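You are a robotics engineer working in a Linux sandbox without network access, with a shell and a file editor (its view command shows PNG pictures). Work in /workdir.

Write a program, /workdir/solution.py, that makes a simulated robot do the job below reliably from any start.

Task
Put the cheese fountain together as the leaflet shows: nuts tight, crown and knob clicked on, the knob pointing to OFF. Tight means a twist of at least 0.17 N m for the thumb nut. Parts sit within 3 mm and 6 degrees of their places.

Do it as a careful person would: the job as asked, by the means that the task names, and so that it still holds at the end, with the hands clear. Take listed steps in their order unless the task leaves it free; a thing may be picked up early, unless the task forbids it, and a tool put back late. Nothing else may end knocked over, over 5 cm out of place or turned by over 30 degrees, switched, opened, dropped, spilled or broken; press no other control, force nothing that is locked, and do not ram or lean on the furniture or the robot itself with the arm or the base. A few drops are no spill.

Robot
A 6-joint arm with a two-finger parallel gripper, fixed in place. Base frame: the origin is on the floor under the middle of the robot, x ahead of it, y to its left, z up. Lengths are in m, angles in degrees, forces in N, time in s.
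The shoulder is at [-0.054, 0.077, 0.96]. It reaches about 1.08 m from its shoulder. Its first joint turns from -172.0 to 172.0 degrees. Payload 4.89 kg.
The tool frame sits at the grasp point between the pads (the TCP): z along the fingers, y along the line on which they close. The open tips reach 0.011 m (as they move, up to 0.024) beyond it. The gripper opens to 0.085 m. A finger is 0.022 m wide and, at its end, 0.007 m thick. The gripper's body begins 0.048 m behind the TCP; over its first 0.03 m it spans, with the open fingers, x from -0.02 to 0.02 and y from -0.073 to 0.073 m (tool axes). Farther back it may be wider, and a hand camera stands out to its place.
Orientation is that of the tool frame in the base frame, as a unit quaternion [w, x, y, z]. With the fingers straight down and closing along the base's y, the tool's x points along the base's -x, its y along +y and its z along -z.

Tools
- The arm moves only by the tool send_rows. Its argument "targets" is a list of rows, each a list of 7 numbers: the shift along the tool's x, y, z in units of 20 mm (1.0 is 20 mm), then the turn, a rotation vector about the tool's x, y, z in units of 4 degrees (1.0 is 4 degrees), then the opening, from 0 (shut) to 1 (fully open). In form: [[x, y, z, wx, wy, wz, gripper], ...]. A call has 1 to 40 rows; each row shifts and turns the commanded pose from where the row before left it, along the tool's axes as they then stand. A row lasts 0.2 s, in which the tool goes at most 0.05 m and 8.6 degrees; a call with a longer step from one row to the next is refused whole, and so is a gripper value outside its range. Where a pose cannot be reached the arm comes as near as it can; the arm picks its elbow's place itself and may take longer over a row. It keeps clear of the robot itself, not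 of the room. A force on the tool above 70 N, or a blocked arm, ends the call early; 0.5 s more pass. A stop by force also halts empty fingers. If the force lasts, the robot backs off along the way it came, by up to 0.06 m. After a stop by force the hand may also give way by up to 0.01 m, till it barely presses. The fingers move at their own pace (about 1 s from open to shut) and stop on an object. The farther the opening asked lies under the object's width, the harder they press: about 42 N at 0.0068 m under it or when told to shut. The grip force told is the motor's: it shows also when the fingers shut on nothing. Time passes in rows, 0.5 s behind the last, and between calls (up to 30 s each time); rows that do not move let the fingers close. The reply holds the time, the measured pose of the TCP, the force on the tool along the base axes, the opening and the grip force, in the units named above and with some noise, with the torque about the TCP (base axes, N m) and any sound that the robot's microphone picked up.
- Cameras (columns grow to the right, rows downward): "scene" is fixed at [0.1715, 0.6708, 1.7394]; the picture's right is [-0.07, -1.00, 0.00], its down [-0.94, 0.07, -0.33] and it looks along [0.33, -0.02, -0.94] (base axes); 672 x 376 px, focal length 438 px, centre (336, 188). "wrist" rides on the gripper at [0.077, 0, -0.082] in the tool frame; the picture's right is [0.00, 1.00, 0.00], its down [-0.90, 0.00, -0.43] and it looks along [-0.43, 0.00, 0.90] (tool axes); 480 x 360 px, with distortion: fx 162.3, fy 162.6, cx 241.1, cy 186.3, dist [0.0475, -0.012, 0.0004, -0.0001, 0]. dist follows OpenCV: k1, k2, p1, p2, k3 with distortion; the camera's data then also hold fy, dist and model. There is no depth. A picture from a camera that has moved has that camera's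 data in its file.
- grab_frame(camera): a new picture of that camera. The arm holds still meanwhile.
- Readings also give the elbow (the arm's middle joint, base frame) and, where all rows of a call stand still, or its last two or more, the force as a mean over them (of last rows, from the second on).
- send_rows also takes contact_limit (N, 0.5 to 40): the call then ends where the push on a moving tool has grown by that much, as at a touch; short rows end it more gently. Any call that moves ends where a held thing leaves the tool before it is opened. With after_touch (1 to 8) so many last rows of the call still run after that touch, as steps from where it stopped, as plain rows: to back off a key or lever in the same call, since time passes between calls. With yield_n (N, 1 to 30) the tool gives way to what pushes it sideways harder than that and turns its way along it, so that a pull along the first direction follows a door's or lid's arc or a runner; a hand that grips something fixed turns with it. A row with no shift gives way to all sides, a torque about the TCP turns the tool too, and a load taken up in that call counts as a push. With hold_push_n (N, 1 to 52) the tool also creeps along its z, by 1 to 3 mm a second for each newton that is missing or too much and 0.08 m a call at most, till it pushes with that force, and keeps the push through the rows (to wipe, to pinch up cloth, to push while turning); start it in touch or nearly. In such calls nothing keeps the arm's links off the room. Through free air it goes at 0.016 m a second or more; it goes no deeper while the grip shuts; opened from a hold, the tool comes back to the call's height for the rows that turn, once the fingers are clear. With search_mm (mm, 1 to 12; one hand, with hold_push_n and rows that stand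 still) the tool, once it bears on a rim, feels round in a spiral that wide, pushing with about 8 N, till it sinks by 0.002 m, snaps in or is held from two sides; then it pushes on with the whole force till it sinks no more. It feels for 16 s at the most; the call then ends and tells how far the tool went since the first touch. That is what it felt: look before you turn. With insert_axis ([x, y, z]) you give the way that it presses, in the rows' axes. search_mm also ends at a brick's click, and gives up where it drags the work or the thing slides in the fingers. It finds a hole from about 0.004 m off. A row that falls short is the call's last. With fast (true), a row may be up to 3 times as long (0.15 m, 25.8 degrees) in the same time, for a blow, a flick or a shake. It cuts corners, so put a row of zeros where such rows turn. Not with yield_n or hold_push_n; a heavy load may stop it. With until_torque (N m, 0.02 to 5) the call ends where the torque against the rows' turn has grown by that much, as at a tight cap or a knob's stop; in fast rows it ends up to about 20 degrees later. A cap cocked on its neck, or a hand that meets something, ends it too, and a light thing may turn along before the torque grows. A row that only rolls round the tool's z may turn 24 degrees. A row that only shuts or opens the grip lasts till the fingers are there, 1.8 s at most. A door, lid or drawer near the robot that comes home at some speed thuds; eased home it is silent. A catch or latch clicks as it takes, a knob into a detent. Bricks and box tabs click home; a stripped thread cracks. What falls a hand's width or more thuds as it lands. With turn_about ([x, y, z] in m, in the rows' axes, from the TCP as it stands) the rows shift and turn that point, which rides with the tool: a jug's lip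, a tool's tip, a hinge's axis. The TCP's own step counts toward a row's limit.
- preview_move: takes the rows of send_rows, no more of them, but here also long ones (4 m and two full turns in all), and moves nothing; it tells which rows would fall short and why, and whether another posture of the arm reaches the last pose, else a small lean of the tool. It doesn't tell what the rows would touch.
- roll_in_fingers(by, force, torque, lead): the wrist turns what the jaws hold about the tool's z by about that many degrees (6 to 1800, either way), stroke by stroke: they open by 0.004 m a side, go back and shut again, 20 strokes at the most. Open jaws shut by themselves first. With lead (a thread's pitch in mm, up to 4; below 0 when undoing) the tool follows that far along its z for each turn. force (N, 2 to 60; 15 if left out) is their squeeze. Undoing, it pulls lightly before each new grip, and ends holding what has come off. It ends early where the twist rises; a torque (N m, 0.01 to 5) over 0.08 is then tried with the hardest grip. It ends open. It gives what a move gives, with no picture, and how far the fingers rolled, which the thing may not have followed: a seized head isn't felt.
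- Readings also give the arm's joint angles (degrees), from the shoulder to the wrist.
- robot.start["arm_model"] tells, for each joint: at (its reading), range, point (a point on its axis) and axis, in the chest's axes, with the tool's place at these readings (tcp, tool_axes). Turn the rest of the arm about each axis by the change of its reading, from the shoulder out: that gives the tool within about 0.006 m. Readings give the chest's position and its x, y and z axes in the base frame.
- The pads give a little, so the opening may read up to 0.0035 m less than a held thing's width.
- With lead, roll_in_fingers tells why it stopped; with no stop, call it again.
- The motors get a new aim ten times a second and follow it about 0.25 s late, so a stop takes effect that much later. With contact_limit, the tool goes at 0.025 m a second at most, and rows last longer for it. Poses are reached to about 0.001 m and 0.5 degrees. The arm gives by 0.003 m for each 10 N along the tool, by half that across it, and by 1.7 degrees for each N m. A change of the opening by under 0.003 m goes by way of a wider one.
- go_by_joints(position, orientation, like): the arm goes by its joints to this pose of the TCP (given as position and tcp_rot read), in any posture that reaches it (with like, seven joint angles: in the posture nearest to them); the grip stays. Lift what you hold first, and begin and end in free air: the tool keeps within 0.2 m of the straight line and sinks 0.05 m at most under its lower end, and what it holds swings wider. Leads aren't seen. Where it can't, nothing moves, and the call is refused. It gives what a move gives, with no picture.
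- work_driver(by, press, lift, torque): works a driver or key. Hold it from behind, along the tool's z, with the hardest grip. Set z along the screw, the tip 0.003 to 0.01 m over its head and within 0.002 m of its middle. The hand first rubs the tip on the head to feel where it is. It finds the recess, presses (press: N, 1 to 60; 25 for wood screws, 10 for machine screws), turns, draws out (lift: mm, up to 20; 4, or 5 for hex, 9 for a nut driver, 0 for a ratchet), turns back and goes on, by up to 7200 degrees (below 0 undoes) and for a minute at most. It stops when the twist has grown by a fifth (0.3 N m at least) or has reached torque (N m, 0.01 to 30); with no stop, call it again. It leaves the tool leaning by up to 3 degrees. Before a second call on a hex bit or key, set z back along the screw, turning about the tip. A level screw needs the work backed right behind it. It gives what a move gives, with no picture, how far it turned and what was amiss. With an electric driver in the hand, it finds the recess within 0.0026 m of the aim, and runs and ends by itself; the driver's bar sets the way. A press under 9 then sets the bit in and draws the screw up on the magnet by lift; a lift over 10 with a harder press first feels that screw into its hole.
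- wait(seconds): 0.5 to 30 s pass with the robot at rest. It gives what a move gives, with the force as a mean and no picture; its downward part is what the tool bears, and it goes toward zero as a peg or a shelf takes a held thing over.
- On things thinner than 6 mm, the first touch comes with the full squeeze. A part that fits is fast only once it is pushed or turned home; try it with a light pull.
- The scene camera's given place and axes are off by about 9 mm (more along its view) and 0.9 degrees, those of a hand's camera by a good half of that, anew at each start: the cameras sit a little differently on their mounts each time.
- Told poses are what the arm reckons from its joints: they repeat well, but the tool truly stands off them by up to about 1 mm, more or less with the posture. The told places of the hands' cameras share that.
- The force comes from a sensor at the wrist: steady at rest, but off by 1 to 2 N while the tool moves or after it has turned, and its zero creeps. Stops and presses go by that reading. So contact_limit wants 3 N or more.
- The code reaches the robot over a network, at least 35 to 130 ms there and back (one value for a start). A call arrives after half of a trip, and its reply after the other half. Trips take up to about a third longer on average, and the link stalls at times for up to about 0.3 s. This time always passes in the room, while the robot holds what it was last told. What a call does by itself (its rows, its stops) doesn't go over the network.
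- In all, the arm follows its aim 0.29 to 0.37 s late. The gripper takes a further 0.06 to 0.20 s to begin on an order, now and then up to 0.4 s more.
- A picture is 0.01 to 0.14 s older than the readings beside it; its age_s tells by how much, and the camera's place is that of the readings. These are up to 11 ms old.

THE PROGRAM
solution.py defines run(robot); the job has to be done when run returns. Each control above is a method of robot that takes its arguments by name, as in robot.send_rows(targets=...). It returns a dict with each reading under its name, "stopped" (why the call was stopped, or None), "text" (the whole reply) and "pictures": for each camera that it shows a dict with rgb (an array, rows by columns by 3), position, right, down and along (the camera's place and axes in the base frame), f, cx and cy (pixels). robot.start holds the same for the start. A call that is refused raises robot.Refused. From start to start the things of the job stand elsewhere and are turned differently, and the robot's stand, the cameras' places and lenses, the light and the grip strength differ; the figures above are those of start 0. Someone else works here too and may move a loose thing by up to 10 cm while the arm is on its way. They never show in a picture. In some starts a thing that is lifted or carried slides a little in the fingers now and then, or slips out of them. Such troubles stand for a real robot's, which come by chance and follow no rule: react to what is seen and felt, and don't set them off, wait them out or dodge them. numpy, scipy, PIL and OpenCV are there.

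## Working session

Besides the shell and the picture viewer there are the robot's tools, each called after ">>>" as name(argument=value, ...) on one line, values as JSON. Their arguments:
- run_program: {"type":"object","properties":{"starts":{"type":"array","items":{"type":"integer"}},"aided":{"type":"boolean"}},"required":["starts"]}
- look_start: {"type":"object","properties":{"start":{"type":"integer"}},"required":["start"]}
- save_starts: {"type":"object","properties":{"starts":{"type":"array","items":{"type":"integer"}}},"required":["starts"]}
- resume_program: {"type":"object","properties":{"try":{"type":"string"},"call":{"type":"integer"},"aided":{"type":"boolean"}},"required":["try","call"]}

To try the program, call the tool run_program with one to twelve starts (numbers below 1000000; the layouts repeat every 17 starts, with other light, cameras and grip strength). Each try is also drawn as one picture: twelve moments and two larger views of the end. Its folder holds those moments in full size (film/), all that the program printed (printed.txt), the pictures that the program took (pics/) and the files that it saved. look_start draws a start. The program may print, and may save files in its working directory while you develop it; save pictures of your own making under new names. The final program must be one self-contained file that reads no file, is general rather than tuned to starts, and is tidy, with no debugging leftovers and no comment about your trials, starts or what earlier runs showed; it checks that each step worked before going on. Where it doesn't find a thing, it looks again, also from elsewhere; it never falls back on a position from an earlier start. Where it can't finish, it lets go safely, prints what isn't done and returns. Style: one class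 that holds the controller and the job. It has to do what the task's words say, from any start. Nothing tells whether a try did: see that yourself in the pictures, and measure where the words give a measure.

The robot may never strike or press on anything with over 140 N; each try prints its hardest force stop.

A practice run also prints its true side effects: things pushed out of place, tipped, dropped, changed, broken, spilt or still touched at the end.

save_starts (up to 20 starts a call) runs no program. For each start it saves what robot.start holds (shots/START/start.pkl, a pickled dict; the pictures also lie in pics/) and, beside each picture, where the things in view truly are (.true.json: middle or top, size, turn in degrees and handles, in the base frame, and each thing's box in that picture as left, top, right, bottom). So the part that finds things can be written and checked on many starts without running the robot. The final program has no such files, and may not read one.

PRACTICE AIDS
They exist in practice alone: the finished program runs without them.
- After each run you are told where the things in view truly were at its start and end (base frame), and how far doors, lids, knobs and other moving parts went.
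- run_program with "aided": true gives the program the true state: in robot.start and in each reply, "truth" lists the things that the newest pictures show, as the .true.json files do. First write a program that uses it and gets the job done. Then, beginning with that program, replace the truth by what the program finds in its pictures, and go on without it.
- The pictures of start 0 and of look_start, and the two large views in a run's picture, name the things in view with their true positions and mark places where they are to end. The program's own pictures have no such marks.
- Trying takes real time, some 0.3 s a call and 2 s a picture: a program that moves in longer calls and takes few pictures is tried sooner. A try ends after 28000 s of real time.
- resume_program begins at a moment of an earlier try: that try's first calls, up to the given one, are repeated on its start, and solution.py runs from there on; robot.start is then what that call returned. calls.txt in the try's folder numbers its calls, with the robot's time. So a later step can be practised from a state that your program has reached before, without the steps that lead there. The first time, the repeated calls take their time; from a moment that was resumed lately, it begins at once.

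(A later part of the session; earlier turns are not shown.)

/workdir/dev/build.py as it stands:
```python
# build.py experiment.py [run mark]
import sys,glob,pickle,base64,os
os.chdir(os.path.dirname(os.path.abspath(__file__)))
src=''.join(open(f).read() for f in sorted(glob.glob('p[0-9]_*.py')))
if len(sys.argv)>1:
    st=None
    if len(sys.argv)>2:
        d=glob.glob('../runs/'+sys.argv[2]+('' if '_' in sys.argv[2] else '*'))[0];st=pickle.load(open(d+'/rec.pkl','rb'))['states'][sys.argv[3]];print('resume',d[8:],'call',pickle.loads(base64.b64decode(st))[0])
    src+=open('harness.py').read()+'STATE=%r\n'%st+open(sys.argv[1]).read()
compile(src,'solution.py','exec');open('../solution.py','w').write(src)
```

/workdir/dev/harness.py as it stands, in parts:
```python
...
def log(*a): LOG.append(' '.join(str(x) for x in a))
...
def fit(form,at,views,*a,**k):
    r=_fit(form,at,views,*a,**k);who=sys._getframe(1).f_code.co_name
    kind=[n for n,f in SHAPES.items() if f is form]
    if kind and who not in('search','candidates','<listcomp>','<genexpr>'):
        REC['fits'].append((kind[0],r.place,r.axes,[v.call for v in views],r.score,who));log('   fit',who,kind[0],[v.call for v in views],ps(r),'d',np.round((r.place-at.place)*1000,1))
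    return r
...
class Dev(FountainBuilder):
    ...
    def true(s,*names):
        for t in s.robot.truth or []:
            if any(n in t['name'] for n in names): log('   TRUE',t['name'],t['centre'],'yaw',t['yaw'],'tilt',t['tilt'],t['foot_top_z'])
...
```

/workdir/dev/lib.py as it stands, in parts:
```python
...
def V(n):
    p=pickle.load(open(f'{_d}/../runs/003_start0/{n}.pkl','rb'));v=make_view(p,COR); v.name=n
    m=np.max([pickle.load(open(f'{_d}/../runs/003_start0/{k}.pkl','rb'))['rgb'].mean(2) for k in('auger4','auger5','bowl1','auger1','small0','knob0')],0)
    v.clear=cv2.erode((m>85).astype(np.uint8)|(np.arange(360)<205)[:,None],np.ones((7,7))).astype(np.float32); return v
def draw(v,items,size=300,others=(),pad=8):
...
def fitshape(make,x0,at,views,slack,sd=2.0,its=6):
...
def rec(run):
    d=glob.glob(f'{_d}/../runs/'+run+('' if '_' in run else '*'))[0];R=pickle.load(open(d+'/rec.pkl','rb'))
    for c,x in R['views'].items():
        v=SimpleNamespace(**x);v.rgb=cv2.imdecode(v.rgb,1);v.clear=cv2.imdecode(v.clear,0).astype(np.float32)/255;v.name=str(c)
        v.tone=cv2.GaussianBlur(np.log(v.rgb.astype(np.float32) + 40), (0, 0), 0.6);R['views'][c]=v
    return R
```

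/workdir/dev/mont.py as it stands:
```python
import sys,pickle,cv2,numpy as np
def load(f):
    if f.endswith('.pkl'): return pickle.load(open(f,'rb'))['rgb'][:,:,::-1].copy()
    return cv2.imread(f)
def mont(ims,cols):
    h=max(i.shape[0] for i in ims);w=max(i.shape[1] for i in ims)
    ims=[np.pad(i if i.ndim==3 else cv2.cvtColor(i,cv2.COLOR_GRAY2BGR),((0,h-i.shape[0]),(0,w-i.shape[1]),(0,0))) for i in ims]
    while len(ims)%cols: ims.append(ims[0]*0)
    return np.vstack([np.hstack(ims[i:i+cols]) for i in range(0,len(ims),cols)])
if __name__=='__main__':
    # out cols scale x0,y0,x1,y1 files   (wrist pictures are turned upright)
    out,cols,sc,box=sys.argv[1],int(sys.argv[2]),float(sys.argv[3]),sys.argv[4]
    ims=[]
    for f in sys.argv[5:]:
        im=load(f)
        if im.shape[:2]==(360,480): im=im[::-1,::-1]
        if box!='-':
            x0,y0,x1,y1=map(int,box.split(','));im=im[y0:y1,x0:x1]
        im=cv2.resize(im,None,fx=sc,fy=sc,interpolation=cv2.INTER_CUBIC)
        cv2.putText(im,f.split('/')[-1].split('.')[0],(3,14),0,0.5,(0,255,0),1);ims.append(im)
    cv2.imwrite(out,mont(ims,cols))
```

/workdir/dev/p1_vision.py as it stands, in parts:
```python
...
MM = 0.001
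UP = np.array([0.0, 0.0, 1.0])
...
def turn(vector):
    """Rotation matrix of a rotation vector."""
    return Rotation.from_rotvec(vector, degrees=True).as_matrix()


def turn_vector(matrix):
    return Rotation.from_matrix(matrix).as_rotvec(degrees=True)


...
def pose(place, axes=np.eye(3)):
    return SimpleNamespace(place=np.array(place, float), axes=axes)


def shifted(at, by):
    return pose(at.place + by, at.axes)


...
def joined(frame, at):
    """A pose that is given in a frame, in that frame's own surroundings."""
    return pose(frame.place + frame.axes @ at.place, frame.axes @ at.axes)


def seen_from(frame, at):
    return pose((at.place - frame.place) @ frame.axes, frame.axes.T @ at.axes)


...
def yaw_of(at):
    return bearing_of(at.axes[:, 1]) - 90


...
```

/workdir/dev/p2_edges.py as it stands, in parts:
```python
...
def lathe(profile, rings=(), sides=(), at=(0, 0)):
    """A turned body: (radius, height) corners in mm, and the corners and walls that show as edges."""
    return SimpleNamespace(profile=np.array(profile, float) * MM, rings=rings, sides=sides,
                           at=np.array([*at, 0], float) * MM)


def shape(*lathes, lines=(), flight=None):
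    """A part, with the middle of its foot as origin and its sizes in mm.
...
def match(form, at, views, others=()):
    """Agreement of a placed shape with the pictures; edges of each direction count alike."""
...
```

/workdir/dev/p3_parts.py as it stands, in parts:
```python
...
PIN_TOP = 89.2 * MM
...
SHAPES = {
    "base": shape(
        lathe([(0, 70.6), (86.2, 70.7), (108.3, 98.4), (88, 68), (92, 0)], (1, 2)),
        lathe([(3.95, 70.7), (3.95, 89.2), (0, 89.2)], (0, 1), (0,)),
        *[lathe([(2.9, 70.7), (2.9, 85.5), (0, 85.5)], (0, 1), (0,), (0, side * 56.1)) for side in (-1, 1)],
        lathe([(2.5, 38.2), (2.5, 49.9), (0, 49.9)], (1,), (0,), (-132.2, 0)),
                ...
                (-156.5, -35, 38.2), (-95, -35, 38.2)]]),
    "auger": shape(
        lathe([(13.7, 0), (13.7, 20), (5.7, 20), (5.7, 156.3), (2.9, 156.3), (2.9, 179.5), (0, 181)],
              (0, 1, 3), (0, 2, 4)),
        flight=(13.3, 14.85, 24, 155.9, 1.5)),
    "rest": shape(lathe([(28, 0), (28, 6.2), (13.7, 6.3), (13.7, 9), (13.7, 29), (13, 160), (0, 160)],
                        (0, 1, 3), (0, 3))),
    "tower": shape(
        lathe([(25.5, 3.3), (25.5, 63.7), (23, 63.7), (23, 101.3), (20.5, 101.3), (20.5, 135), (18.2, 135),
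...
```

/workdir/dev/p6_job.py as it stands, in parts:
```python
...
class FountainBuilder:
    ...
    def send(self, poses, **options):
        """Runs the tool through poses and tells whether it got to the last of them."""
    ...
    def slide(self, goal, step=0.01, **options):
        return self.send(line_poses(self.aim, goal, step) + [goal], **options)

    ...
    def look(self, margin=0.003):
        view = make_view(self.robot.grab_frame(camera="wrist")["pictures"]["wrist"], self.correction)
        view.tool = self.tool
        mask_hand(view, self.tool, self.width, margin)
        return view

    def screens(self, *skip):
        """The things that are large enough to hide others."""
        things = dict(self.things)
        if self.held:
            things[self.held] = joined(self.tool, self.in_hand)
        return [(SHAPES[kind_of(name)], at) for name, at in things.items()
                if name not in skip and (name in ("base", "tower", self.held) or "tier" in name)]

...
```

View /workdir/v/a.png

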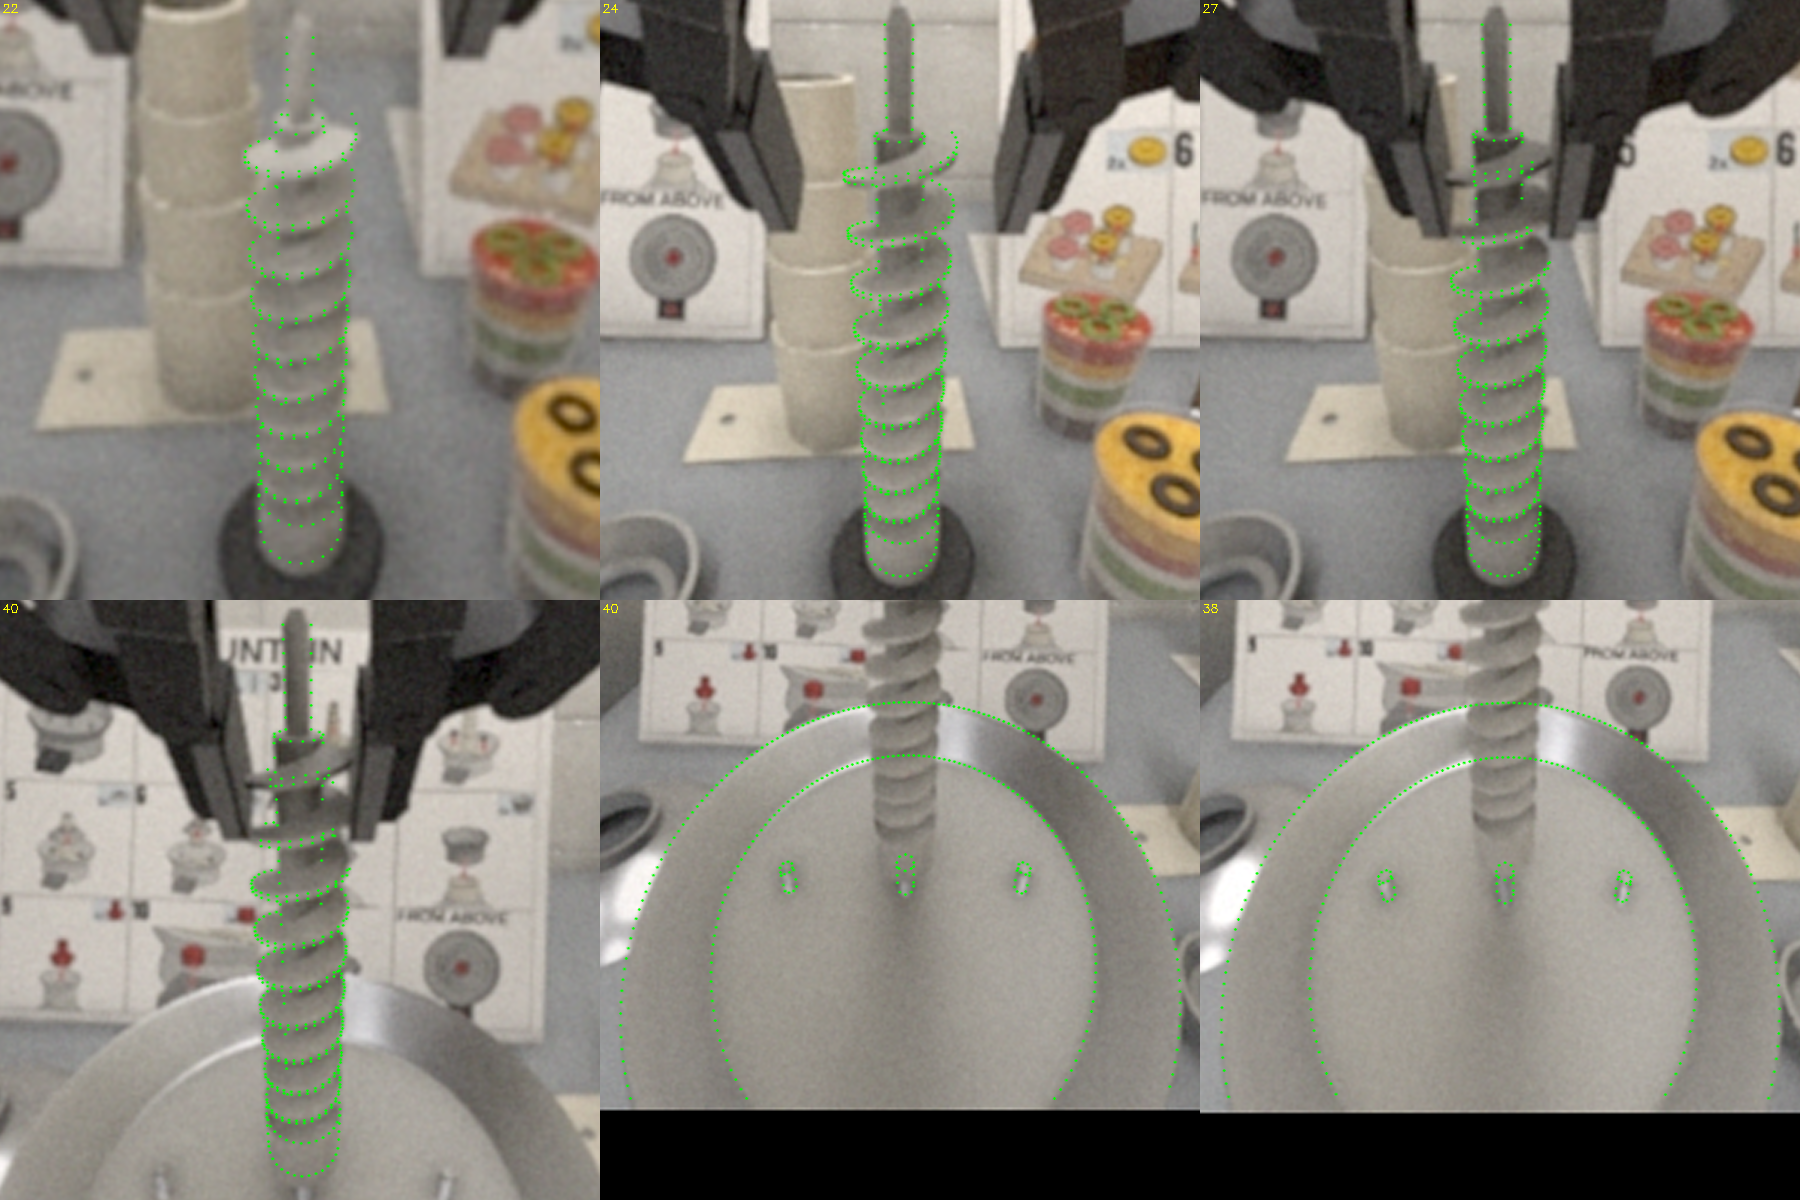

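```bash
cd /workdir/dev && cat > m11.py <<'EOF'
from lib import *
R=rec('008');W=R['views']
vs=[W[i] for i in (4,6,8,10,18,22,24)]
mk=lambda x:shape(lathe([(x[0],0),(x[0],x[1]),(x[2],x[1]+.1),(x[2],x[3]),(x[2],29),(13,160),(0,160)],(0,1,3),(0,3)))
x,a=fitshape(mk,[28,6.2,13.7,9],pose([.6664,.5754,.7404]),vs,(3,3,0,0,0,0));print(x,a.place*1000,a.score)
for v in vs: print(v.name,fit(mk(x),a,[v],(3,3,0,0,0,0)).place*1000)
foot=shifted(a,x[3]*MM*UP)
mk=lambda x:shape(lathe([(x[0],0),(x[0],x[1]),(x[2],x[1]),(x[2],x[3]),(x[4],x[3]),(x[4],177),(0,181)],(0,1,3),(0,2,4)),flight=(x[5],x[6],24,x[7],x[8]))
best=[]
for p in (14.6,14.8,15,15.2,15.4):
  for y in range(-80,20,8):
    x0=[13.5,20,5.7,156.3,2.9,13.3,p,155.9,1.5]
    best.append((match(mk(x0),pose(foot.place,turn(y*UP)),[W[22],W[24]]),p,y))
best.sort();print(best[-5:]);_,p,y=best[-1]
x,a=fitshape(mk,[13.5,20,5.7,156.3,2.9,13.3,p,155.9,1.5],pose(foot.place,turn(y*UP)),[W[22],W[24],W[27],W[8]],(0,0,0,.3,.3,5),sd=.5);print(x,a.place*1000,np.degrees(a.axes[:2,2]),yaw_of(a),a.score)
ims=[]
for c in (22,24,33):
    v=W[c];aa=shifted(a,(0.0435 if c==33 else 0)*UP)
    im=draw(v,[(mk(x),aa)],1100)[:,400:700];ims.append(im)
    _c=cv2.circle;cv2.circle=lambda *a:0;ims.append(draw(v,[(mk(x),aa)],1100)[:,400:700]);cv2.circle=_c
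cv2.imwrite('../v/a.png',mont(ims,6))
EOF
python3 m11.py
```

```text
[28.39  2.27 14.07  8.67] [667.1  575.87 740.4 ] 0.7311001728468747
4 [667.91 575.85 740.4 ]
6 [667.31 575.97 740.4 ]
8 [667.33 575.75 740.4 ]
10 [667.11 575.25 740.4 ]
18 [666.91 576.12 740.4 ]
22 [666.93 575.9  740.4 ]
24 [667.11 575.94 740.4 ]
[(np.float64(0.35270592941200973), 14.6, 16), (np.float64(0.35519460002773834), 14.6, -16), (np.float64(0.3553681462125245), 14.6, 8), (np.float64(0.3640465459355468), 14.6, -8), (np.float64(0.3645189306149307), 14.6, 0)]
[ 14.06  19.67   5.58 156.52   2.73  13.27  14.55 156.42   1.12] [667.1  575.88 749.07] [-0.59 -0.4 ] -12.047156165489028 0.38403860912280263
```

View /workdir/v/a.png

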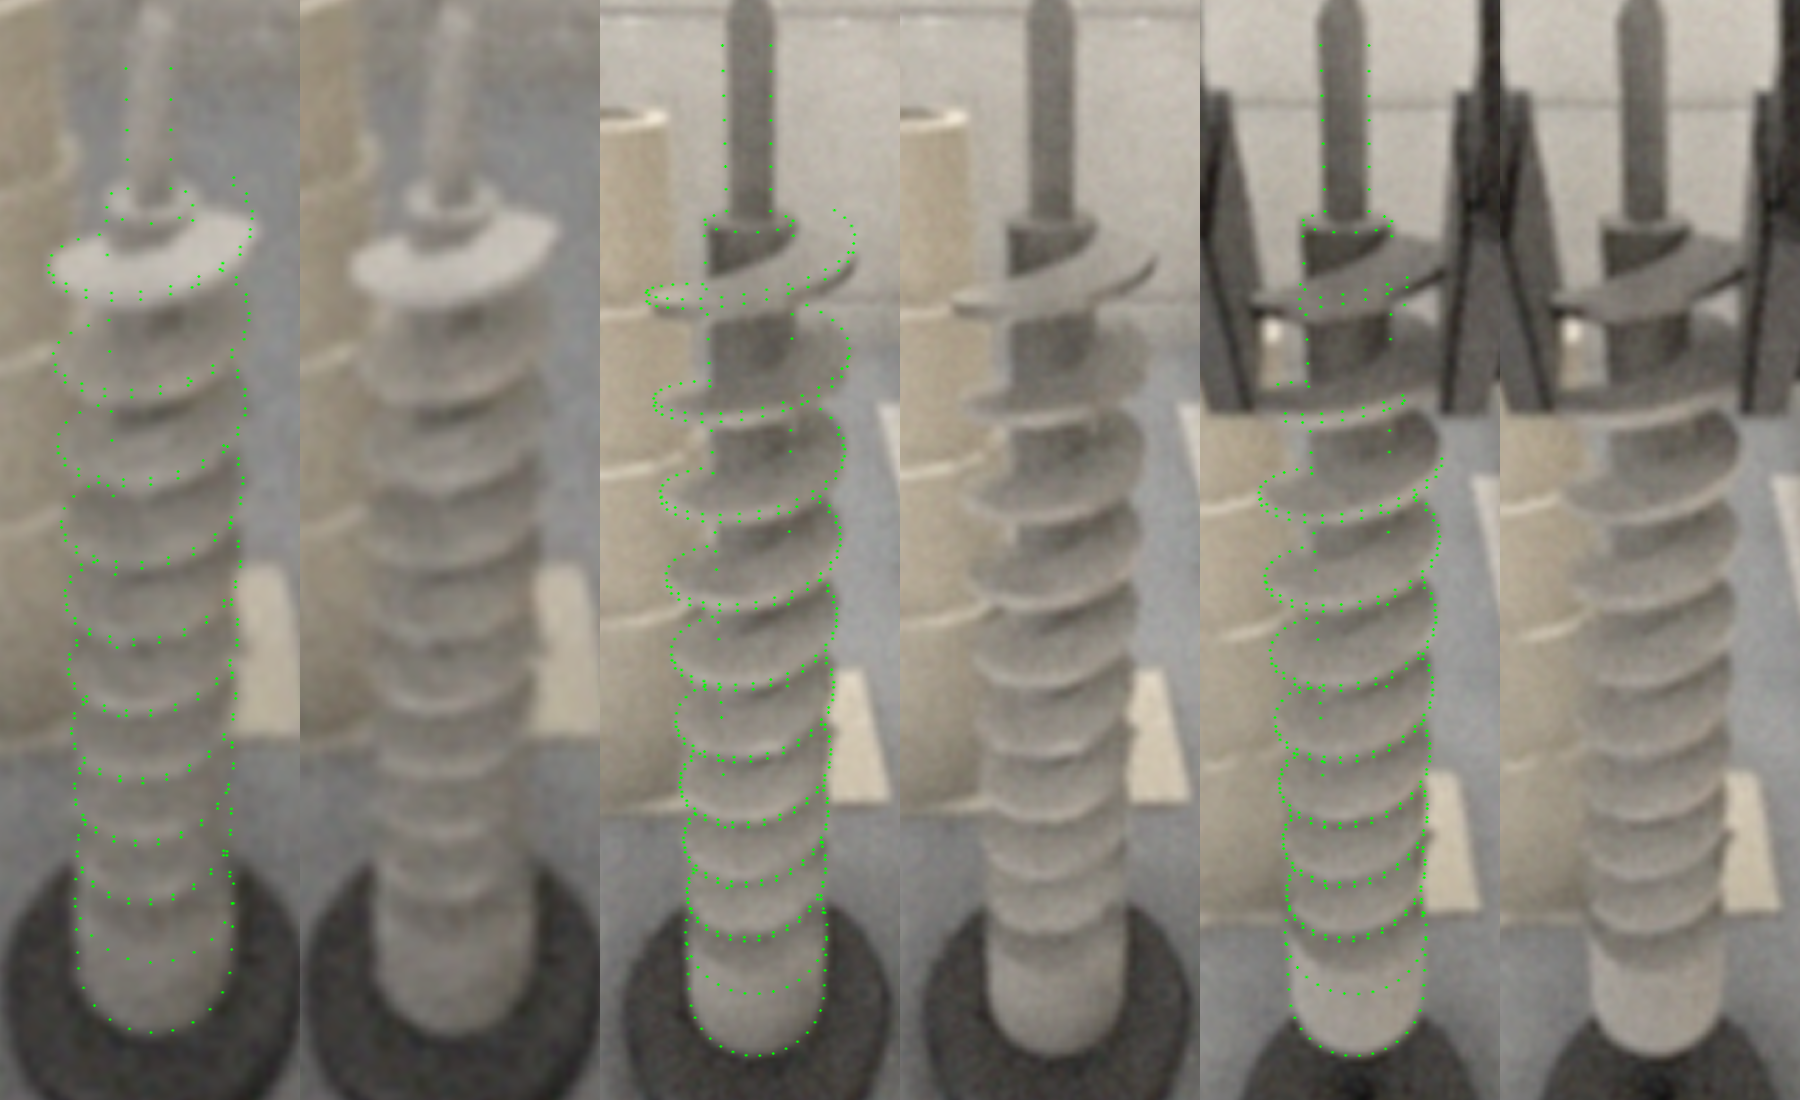

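```bash
cd /workdir/dev && cat > m11.py <<'EOF'
from lib import *
R=rec('008');W=R['views']
vs=[W[i] for i in (4,6,8,10,18,22,24)];old=[V('auger%d'%i) for i in (0,2,3,4,5,6,7)]+[V('crown1')]
mk=lambda x:shape(lathe([(x[0],0),(x[4],x[1]),(x[2],x[1]+.1),(x[2],x[3]),(x[2],34),(13,160),(0,160)],(0,1,3),(0,3)))
for vv in (old,vs):
  for h in (4,6.2,8):
    x,a=fitshape(mk,[28,h,14,9,27.5],pose([.6664,.5754,.7404]),vv,(3,3,0.5,0,0,0));print(x,a.place*1000,a.score)
mk=lambda x:shape(lathe([(x[0],0),(x[0],x[1]),(x[2],x[1]),(x[2],x[3]),(x[4],x[3]),(x[4],177),(0,181)],(0,1,3),(0,2,4)),flight=(x[5],x[6],28,x[7],x[8]))
for vv,foot in ((old,[.667,.576,.749]),([W[22],W[24],W[27],W[8]],[.6671,.5759,.7491])):
  best=[]
  for p in (13.8,14,14.2,14.4,14.6):
    for h in np.arange(152,159,0.7):
      x0=[14,26,5.6,156.3,2.8,13.3,p,h,1.2]
      best.append((round(match(mk(x0),pose(foot,turn(-48*UP)),vv),3),p,h))
  best.sort();print(np.array(best[-4:]));_,p,h=best[-1]
  x,a=fitshape(mk,[14,26,5.6,156.3,2.8,13.3,p,h,1.2],pose(foot,turn(-48*UP)),vv,(1,1,0,.3,.3,0),sd=.7);print(x,a.place*1000,np.degrees(a.axes[:2,2]),yaw_of(a),a.score)
for c in (22,24,27,33,36,38,40):
    v=W[c];aa=a if c<30 else joined(v,seen_from(W[27],a));r=fit(mk(x),aa,[v],(2,2,.3,2,2,5));print(c,(r.place-aa.place)*1000,turn_vector(r.axes@aa.axes.T),r.score)
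ims=[]
for c in (22,24,33):
    v=W[c];aa=shifted(a,(0.0435 if c==33 else 0)*UP)
    im=draw(v,[(mk(x),aa)],900)[:,330:570];ims.append(im)
cv2.imwrite('../v/a.png',mont(ims,3))
EOF
python3 m11.py
```

```text
[27.41  6.51 13.66  8.88 27.73] [665.7  575.58 740.63] 0.7054590995081953
[27.36  6.61 13.66  8.96 27.73] [665.69 575.57 740.56] 0.7054943046864735
[27.32  6.7  13.66  9.03 27.73] [665.68 575.57 740.49] 0.7057142802923035
[27.63  3.13 13.92  9.1  28.61] [666.66 575.58 740.44] 0.7337937881789858
[27.25  4.08 13.87  9.72 28.61] [666.58 575.53 739.77] 0.7314797331580566
[26.93  4.87 13.83 10.2  28.61] [666.5  575.49 739.24] 0.7306327666083932
[[  0.32  14.   152.7 ]
 [  0.33  14.2  152.7 ]
 [  0.33  14.2  153.4 ]
 [  0.33  14.   152.  ]]
[ 13.74  24.85   5.64 156.16   2.88  13.45  14.07 151.84   0.25] [666.17 576.16 749.  ] [-0.27 -0.27] -48.00009772769389 0.36006226481662457
[[  0.38  14.   152.  ]
 [  0.38  14.2  152.  ]
 [  0.39  14.4  153.4 ]
 [  0.39  14.2  152.7 ]]
[ 14.59  25.57   5.58 156.69   2.7   13.48  14.59 154.63  -0.02] [668.26 577.36 749.1 ] [-1.07 -0.99] -48.00049468498403 0.3853715533185243
22 [-0.49 -0.53 -0.02] [ 0.21 -0.09 -0.07] 0.392300932973155
24 [ 0.01  0.24 -0.08] [ 0.36 -0.11  0.28] 0.3929823216694106
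27 [-0.38 -0.35 -0.  ] [-0.38  0.17 -1.35] 0.40079207980964227
33 [-0.53 -0.3  -0.1 ] [-0.48  0.28  0.23] 0.39697338362188506
36 [ 0.25  0.48 -0.  ] [ 0.1  -0.25  0.56] 0.4376148679071187
38 [ 0.37  0.72 -0.01] [ 0.22 -0.34  0.84] 0.42750701640940436
40 [ 0.3   0.48 -0.03] [ 0.06 -0.2   0.51] 0.4393674403510769
```

View /workdir/v/a.png

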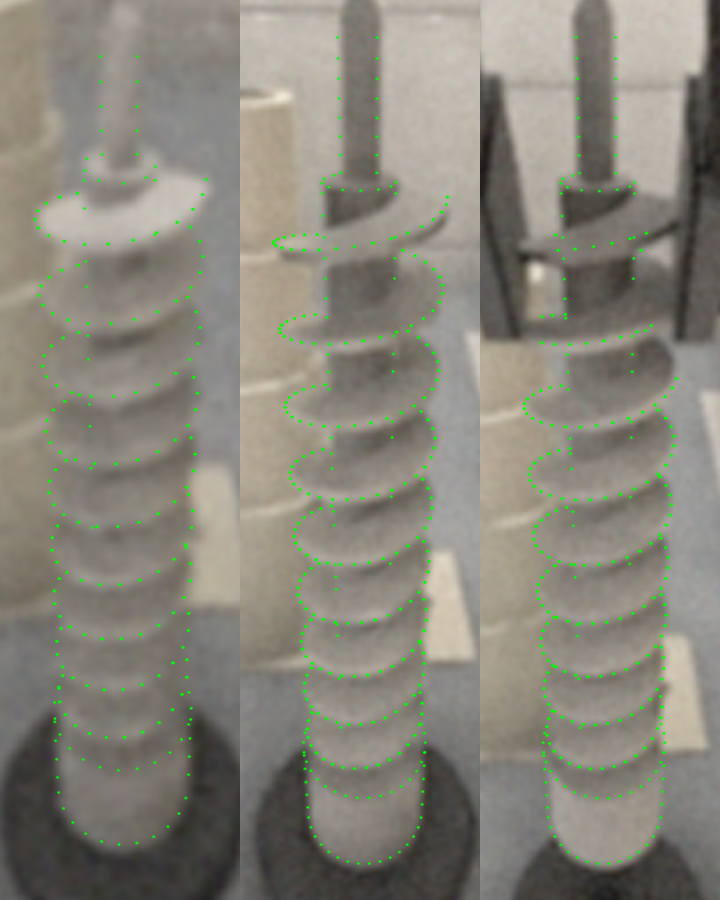

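```bash
cd /workdir/dev && python3 - <<'EOF'
s=open('p3_parts.py').read()
a=s.index('    "auger": shape(');b=s.index('    "tower": shape(')
s=s[:a]+'''    "auger": shape(
        lathe([(13.7, 0), (13.7, 25.5), (5.6, 25.5), (5.6, 156.2), (2.85, 156.2), (2.85, 178), (1.4, 181), (0, 181)],
              (0, 1, 3, 6), (0, 2, 4, 5)),
        flight=(13.45, 14, 28, 151.6, 0.3)),
    "rest": shape(lathe([(27.5, 0), (27.7, 6), (13.7, 6.1), (13.7, 9), (13.7, 34.5), (13, 162), (3, 165), (3, 190)],
                        (0, 1, 3), (0, 3))),
'''+s[b:]
open('p3_parts.py','w').write(s)
EOF
cat > m11.py <<'EOF'
from lib import *
R=rec('008');W=R['views']
a=fit(SHAPES['rest'],pose([.6664,.5754,.7404]),[W[22],W[24]],(3,3,0,0,0,0));print(a.place*1000)
a=pose(a.place+.009*UP,turn(-48*UP))
for f in (SHAPES['auger'],shape(lathe([(13.7, 0), (13.7, 25.5), (13,140),(5.6, 148), (5.6, 156.2), (2.85, 156.2), (2.85, 178), (1.4, 181), (0, 181)],(0,4,7),(0,5,6)))):
  for c in (22,24,27,33,36,38,40):
    v=W[c];aa=a if c<30 else joined(v,seen_from(W[27],a));r=fit(f,aa,[v],(2,2,.3,2,2,5));print(c,(r.place-aa.place)*1000,turn_vector(r.axes@aa.axes.T),round(r.score,2))
print(seen_from(W[27].tool,a))
EOF
python3 m11.py
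cat > x2.py <<'EOF'
def experiment(s):
    s.in_hand=seen_from(pose([.6612,.5715,.9025],Rotation.from_matrix(TOOL27).as_matrix()),pose([.6666,.5755,.7494],turn(-48*UP)))
    base=s.things['base'];top=base.place+PIN_TOP*UP
    for dx,dy in [(0,0),(1,0),(2,0),(3,0),(-1,0),(-2,0),(-3,0),(0,1),(0,2),(0,3),(0,-1),(0,-2),(0,-3)]:
        foot=joined(s.aim,s.in_hand).place
        s.slide(shifted(s.aim,top+np.array([dx,dy,3])*MM-foot));s.send([s.aim]*3);f0=np.array(s.reply['mean force'])
        a=(joined(s.tool,s.in_hand).place-top)*1000
        ok=s.send([shifted(s.aim,-0.001*k*UP) for k in range(1,10)],contact_limit=3);s.send([s.aim]*3)
        log('PECK',dx,dy,a,(joined(s.tool,s.in_hand).place-top)*1000,ok,np.array(s.reply['mean force'])-f0)
        s.slide(shifted(s.aim,(top[2]+0.003-joined(s.aim,s.in_hand).place[2])*UP))
    v=[s.look()];fit(SHAPES['auger'],joined(s.tool,s.in_hand),v,(1,1,0.3,2,2,5));fit(SHAPES['base'],base,v,(3,3,0,0,0,2),s.screens('base'));s.true('auger','base')
EOF
python3 -c "
from lib import *
print('TOOL27=',rec('008')['views'][27].tool.axes.tolist())" >> x2.py; python3 build.py x2.py 008 end
```

```text
[666.58 575.37 740.4 ]
22 [-0.97 -0.6   0.15] [-0.21  0.25 -0.43] 0.37
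24 [0.03 0.44 0.03] [ 0.31 -0.15 -0.94] 0.39
27 [0.04 0.29 0.1 ] [-0.07 -0.32 -1.88] 0.41
33 [-0.1   0.34  0.07] [-0.1  -0.23 -1.2 ] 0.4
36 [0.25 0.67 0.14] [ 0.06 -0.32 -1.95] 0.44
38 [0.25 0.83 0.16] [ 0.14 -0.33 -2.25] 0.44
40 [0.29 0.68 0.14] [ 0.06 -0.29 -2.25] 0.44
22 [-0.18 -0.03  0.01] [-0.55  0.45  0.  ] 0.35
24 [0.05 0.19 0.  ] [ 0.18 -0.09  0.  ] 0.47
27 [-0.01  0.22  0.06] [-0.02 -0.37 -0.  ] 0.5
33 [-0.14  0.13  0.03] [-0.11 -0.26  0.  ] 0.47
36 [0.44 0.83 0.04] [ 0.11 -0.38 -0.  ] 0.39
38 [0.38 0.77 0.04] [ 0.07 -0.35 -0.  ] 0.34
40 [0.15 0.64 0.05] [ 0.11 -0.32 -0.  ] 0.29
namespace(place=array([ 0.08, -0.  ,  0.13]), axes=array([[ 0.03, -0.82, -0.57],
       [-1.  , -0.03, -0.  ],
       [-0.02,  0.57, -0.82]]))
resume 008_start0 call 40
```

>>> resume_program(try="008_start0", call=40, aided=true)

```text
start 0: the program ran to its end; ended at 189 s after 66 calls; force stops 0; side effects: fountain auger is still touched; picture: runs/009_start0/film.png
truly, at the start (base frame, m): fountain base middle [0.465, 0.741, 0.789], turned -45.0 degrees; auger middle [0.667, 0.576, 0.839], turned -48.0 degrees; fountain tower middle [0.698, 0.658, 0.824], turned -42.0 degrees; large fountain tier middle [0.387, 0.94, 0.758], turned -45.0 degrees; medium fountain tier middle [0.265, 0.866, 0.756], turned -44.0 degrees; small fountain tier middle [0.279, 0.708, 0.755], turned -46.0 degrees; auger bearing middle [0.584, 0.477, 0.757], turned 8.0 degrees; thumb nut middle [0.494, 0.497, 0.751], turned 20.0 degrees; thumb nut middle [0.494, 0.563, 0.751], turned 146.0 degrees; fountain crown middle [0.583, 0.628, 0.753], turned -60.0 degrees; heat knob middle [0.383, 0.575, 0.749], turned -103.0 degrees
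truly, at the end (base frame, m): fountain base middle [0.465, 0.741, 0.789], turned -45.0 degrees; auger middle [0.481, 0.755, 0.923], turned -47.0 degrees; fountain tower middle [0.698, 0.658, 0.824], turned -42.0 degrees; large fountain tier middle [0.387, 0.94, 0.758], turned -45.0 degrees; medium fountain tier middle [0.265, 0.866, 0.756], turned -44.0 degrees; small fountain tier middle [0.279, 0.708, 0.755], turned -46.0 degrees; fountain crown middle [0.583, 0.628, 0.753], turned -60.0 degrees; heat knob middle [0.383, 0.575, 0.749], turned -103.0 degrees; fountain leaflet middle [0.636, 0.965, 0.873], turned -48.0 degrees; auger rest middle [0.667, 0.576, 0.754], turned -48.0 degrees; mild dip cup middle [0.723, 0.507, 0.774], turned 55.0 degrees; hot dip cup middle [0.79, 0.568, 0.774], turned -45.0 degrees; mild dip cup middle [0.665, 0.438, 0.774], turned 105.0 degrees
```

```bash
cd /workdir && ls runs | tail -1; grep -v '^#' runs/009*/log.txt
```

```text
009_start0
PECK 0 0 [-0.02  0.83  2.57] [ 0.02  0.14 -6.25] True [-0.14  0.2  -0.21]
PECK 1 0 [0.7  0.32 2.85] [ 0.4   0.32 -6.65] True [-0.13  0.    0.65]
PECK 2 0 [1.6  0.12 2.55] [ 0.72 -0.26 -6.26] True [ 0.33 -0.06 -0.17]
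PECK 3 0 [ 2.58 -0.27  2.87] [ 0.94 -0.26 -2.66] False [-0.72 -0.38  0.97]
PECK -1 0 [-2.   -0.18  3.25] [-0.8  -0.78 -5.33] True [ 1.86 -0.3   0.23]
PECK -2 0 [-4.06  0.    3.43] [-3.89  0.22  1.64] False [-1.12 -0.07  0.64]
PECK -3 0 [-4.96  0.3   2.33] [-4.89 -0.18  1.74] False [ 0.16 -0.09  1.34]
PECK 0 1 [-1.66  0.5   2.53] [-0.7  -0.12 -2.34] False [1.06 0.4  1.06]
PECK 0 2 [-1.65  0.87  3.45] [-0.58  0.34 -5.17] True [ 1.05 -2.85  0.49]
PECK 0 3 [-1.06  2.3   4.05] [-0.78  0.64 -1.37] False [ 0.69 -1.9   0.47]
PECK 0 -1 [-1.85 -1.93  2.45] [-1.21 -1.84 -1.74] False [1.38 0.61 1.07]
PECK 0 -2 [-1.98 -3.56  3.31] [-2.08 -2.56 -0.85] False [-0.15  0.16  0.69]
PECK 0 -3 [-2.43 -3.81  2.93] [-1.83 -3.04 -1.84] False [1.49 1.87 1.33]
   fit experiment auger [106] [480.9 755.5 832.5] t[-0.4 -0.7] y-47.8 s0.45 d [1.2 1.8 0. ]
   fit experiment base [106] [481.6 758.  740.7] t[ 0. -0.] y46.2 s0.43 d [-0.2 -0.  -0. ]
   TRUE fountain base [0.465, 0.741, 0.789] yaw -45.0 tilt 0 [0.74, 0.838]
   TRUE auger [0.481, 0.755, 0.923] yaw -47.0 tilt 1 [0.832, 1.013]
   TRUE auger bearing [0.584, 0.477, 0.757] yaw 8.0 tilt 0 [0.74, 0.774]
   TRUE auger rest [0.667, 0.576, 0.754] yaw -48.0 tilt 0 [0.74, 0.769]
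== MARK end 106
```

```bash
cd /workdir && sed -n 13,44p runs/009*/log.txt | cut -c1-200; cd dev; python3 -c "
from lib import *
R=rec('009');print(R['text'][58]);print(R['text'][59])"
```

```text
#51 108s slide<experiment 2  [478.4 753.3 985.5] F [0.3, 0.1, -0.2] T [0.0, 0.04, 0.01] w26.3 g41  
#52 109s experiment 3  [478.3 753.3 985.5] F [-0.05, 0.02, -0.04] T [0.0, 0.0, 0.0] w26.3 g42  
#53 112s experiment 9 {'contact_limit': 3} [477.8 753.  976.7] F [0.0, 0.3, -0.4] T [-0.1, 0.1, 0.03] w26.3 g41  
#54 113s experiment 3  [477.8 753.  976.7] F [0.28, -0.04, -0.21] T [-0.08, 0.16, 0.06] w26.3 g42  
PECK 2 0 [1.6  0.12 2.55] [ 0.72 -0.26 -6.26] True [ 0.33 -0.06 -0.17]
#55 115s slide<experiment 5  [478.1 753.  985.6] F [0.2, 0.7, -1.3] T [-0.03, -0.04, -0.03] w26.3 g42  
#56 116s slide<experiment 2  [479.  752.8 985.8] F [0.2, 0.2, -0.9] T [-0.01, -0.02, 0.0] w26.3 g42  
#57 117s experiment 3  [479.  752.8 985.8] F [0.06, 0.31, -0.99] T [-0.03, -0.06, -0.04] w26.3 g41  
#58 119s experiment 9 {'contact_limit': 3} [478.1 752.8 980.1] F [-0.6, 0.2, 0.1] T [-0.03, 0.21, 0.02] w26.3 g42 stopped in row 8: the force on the tool changed by as much as was aske {'stopped in ro
#59 121s experiment 3  [478.1 752.8 980.3] F [-0.66, -0.07, -0.02] T [0.01, 0.16, 0.01] w26.3 g42  
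PECK 3 0 [ 2.58 -0.27  2.87] [ 0.94 -0.26 -2.66] False [-0.72 -0.38  0.97]
#60 122s slide<experiment 5  [479.  752.7 986.9] F [-0.1, 0.0, -0.7] T [0.04, -0.01, 0.0] w26.3 g42  
#61 124s slide<experiment 5  [474.6 753.1 986.2] F [-0.4, -0.6, 0.8] T [0.01, 0.05, 0.01] w26.3 g42  
#62 125s experiment 3  [474.7 753.  986.2] F [0.03, -0.19, 0.34] T [0.02, 0.03, 0.01] w26.3 g42  
#63 128s experiment 9 {'contact_limit': 3} [475.1 752.8 977.7] F [2.1, -0.3, 0.8] T [-0.05, -0.35, -0.01] w26.3 g42  
#64 129s experiment 3  [475.1 752.8 977.6] F [1.89, -0.49, 0.57] T [-0.01, -0.39, 0.0] w26.3 g42  
PECK -1 0 [-2.   -0.18  3.25] [-0.8  -0.78 -5.33] True [ 1.86 -0.3   0.23]
#65 131s slide<experiment 5  [474.4 753.  986.6] F [0.4, 0.2, -0.8] T [0.0, 0.02, 0.0] w26.3 g42  
#66 132s slide<experiment 2  [473.3 753.1 986.4] F [0.6, 0.3, -0.4] T [-0.03, 0.07, 0.01] w26.3 g42  
#67 133s experiment 3  [473.4 753.1 986.4] F [0.65, 0.29, -0.53] T [-0.09, 0.12, 0.0] w26.3 g42  
#68 135s experiment 9 {'contact_limit': 3} [473.3 753.2 984.5] F [-0.3, 0.4, 0.6] T [-0.03, -0.05, -0.03] w26.3 g42 stopped in row 6: the force on the tool changed by as much as was aske {'stopped in 
#69 136s experiment 3  [473.3 753.2 984.6] F [-0.47, 0.22, 0.11] T [0.03, -0.03, 0.02] w26.3 g42  
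PECK -2 0 [-4.06  0.    3.43] [-3.89  0.22  1.64] False [-1.12 -0.07  0.64]
#70 137s slide<experiment 2  [473.4 753.3 985.7] F [-0.7, 0.3, -0.9] T [0.0, -0.11, -0.04] w26.3 g42  
#71 138s slide<experiment 2  [472.5 753.5 985.3] F [0.0, 0.0, -0.9] T [0.03, -0.02, 0.02] w26.3 g42  
#72 139s experiment 3  [472.5 753.4 985.3] F [-0.28, -0.06, -0.6] T [0.01, -0.06, 0.0] w26.3 g42  
#73 141s experiment 9 {'contact_limit': 3} [472.3 752.8 984.6] F [-0.4, 0.1, 1.1] T [-0.02, -0.05, -0.02] w26.3 g42 stopped in row 5: the force on the tool changed by as much as was aske {'stopped in 
#74 142s experiment 3  [472.3 752.8 984.7] F [-0.12, -0.15, 0.74] T [0.0, -0.04, -0.01] w26.3 g42  
PECK -3 0 [-4.96  0.3   2.33] [-4.89 -0.18  1.74] False [ 0.16 -0.09  1.34]
#75 143s slide<experiment 2  [472.5 752.5 985.4] F [-0.4, -0.1, -0.5] T [0.02, -0.06, -0.04] w26.3 g42  
#76 144s slide<experiment 2  [475.9 753.6 985.5] F [-0.5, -0.7, -0.8] T [0.08, -0.09, 0.01] w26.3 g42  
#77 146s experiment 3  [475.8 753.6 985.5] F [-0.57, -0.58, -0.78] T [0.1, -0.08, 0.02] w26.3 g41  
t: 119.3
position: [0.4781, 0.7528, 0.9801]
tcp_rot: [0.277, -0.366, 0.881, 0.118]
force: [-0.6, 0.2, 0.1]
wrist_torque: [-0.03, 0.21, 0.02]
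grip_width: 0.0263
grasp_force: 42.1
joint angles: [53.2, 40.6, 0.0, 73.8, 149.1, 94.4, 6.8]
elbow: [0.22, 0.2259, 1.2829]
joints allow a turn about the tool's z of: [160.0, -180.0]
chest position: [-0.0001, 0.0001, 0.96]
chest axes: [[1.0, 0.0, 0.0], [0.0, 1.0, 0.0], [0.0, 0.0, 1.0]]
stopped in row 8: the force on the tool changed by as much as was asked; the commanded pose now lies on the row's line, as far along as the tool got
t: 120.6
position: [0.4781, 0.7528, 0.9803]
tcp_rot: [0.277, -0.366, 0.881, 0.118]
force: [-0.9, -0.1, -0.2]
mean force: [-0.66, -0.07, -0.02]
wrist_torque: [0.01, 0.16, 0.01]
grip_width: 0.0263
grasp_force: 41.8
joint angles: [53.2, 40.6, 0.0, 73.8, 149.1, 94.4, 6.8]
elbow: [0.22, 0.2259, 1.2829]
joints allow a turn about the tool's z of: [160.0, -180.0]
chest position: [-0.0001, 0.0001, 0.96]
chest axes: [[1.0, 0.0, 0.0], [0.0, 1.0, 0.0], [0.0, 0.0, 1.0]]
```

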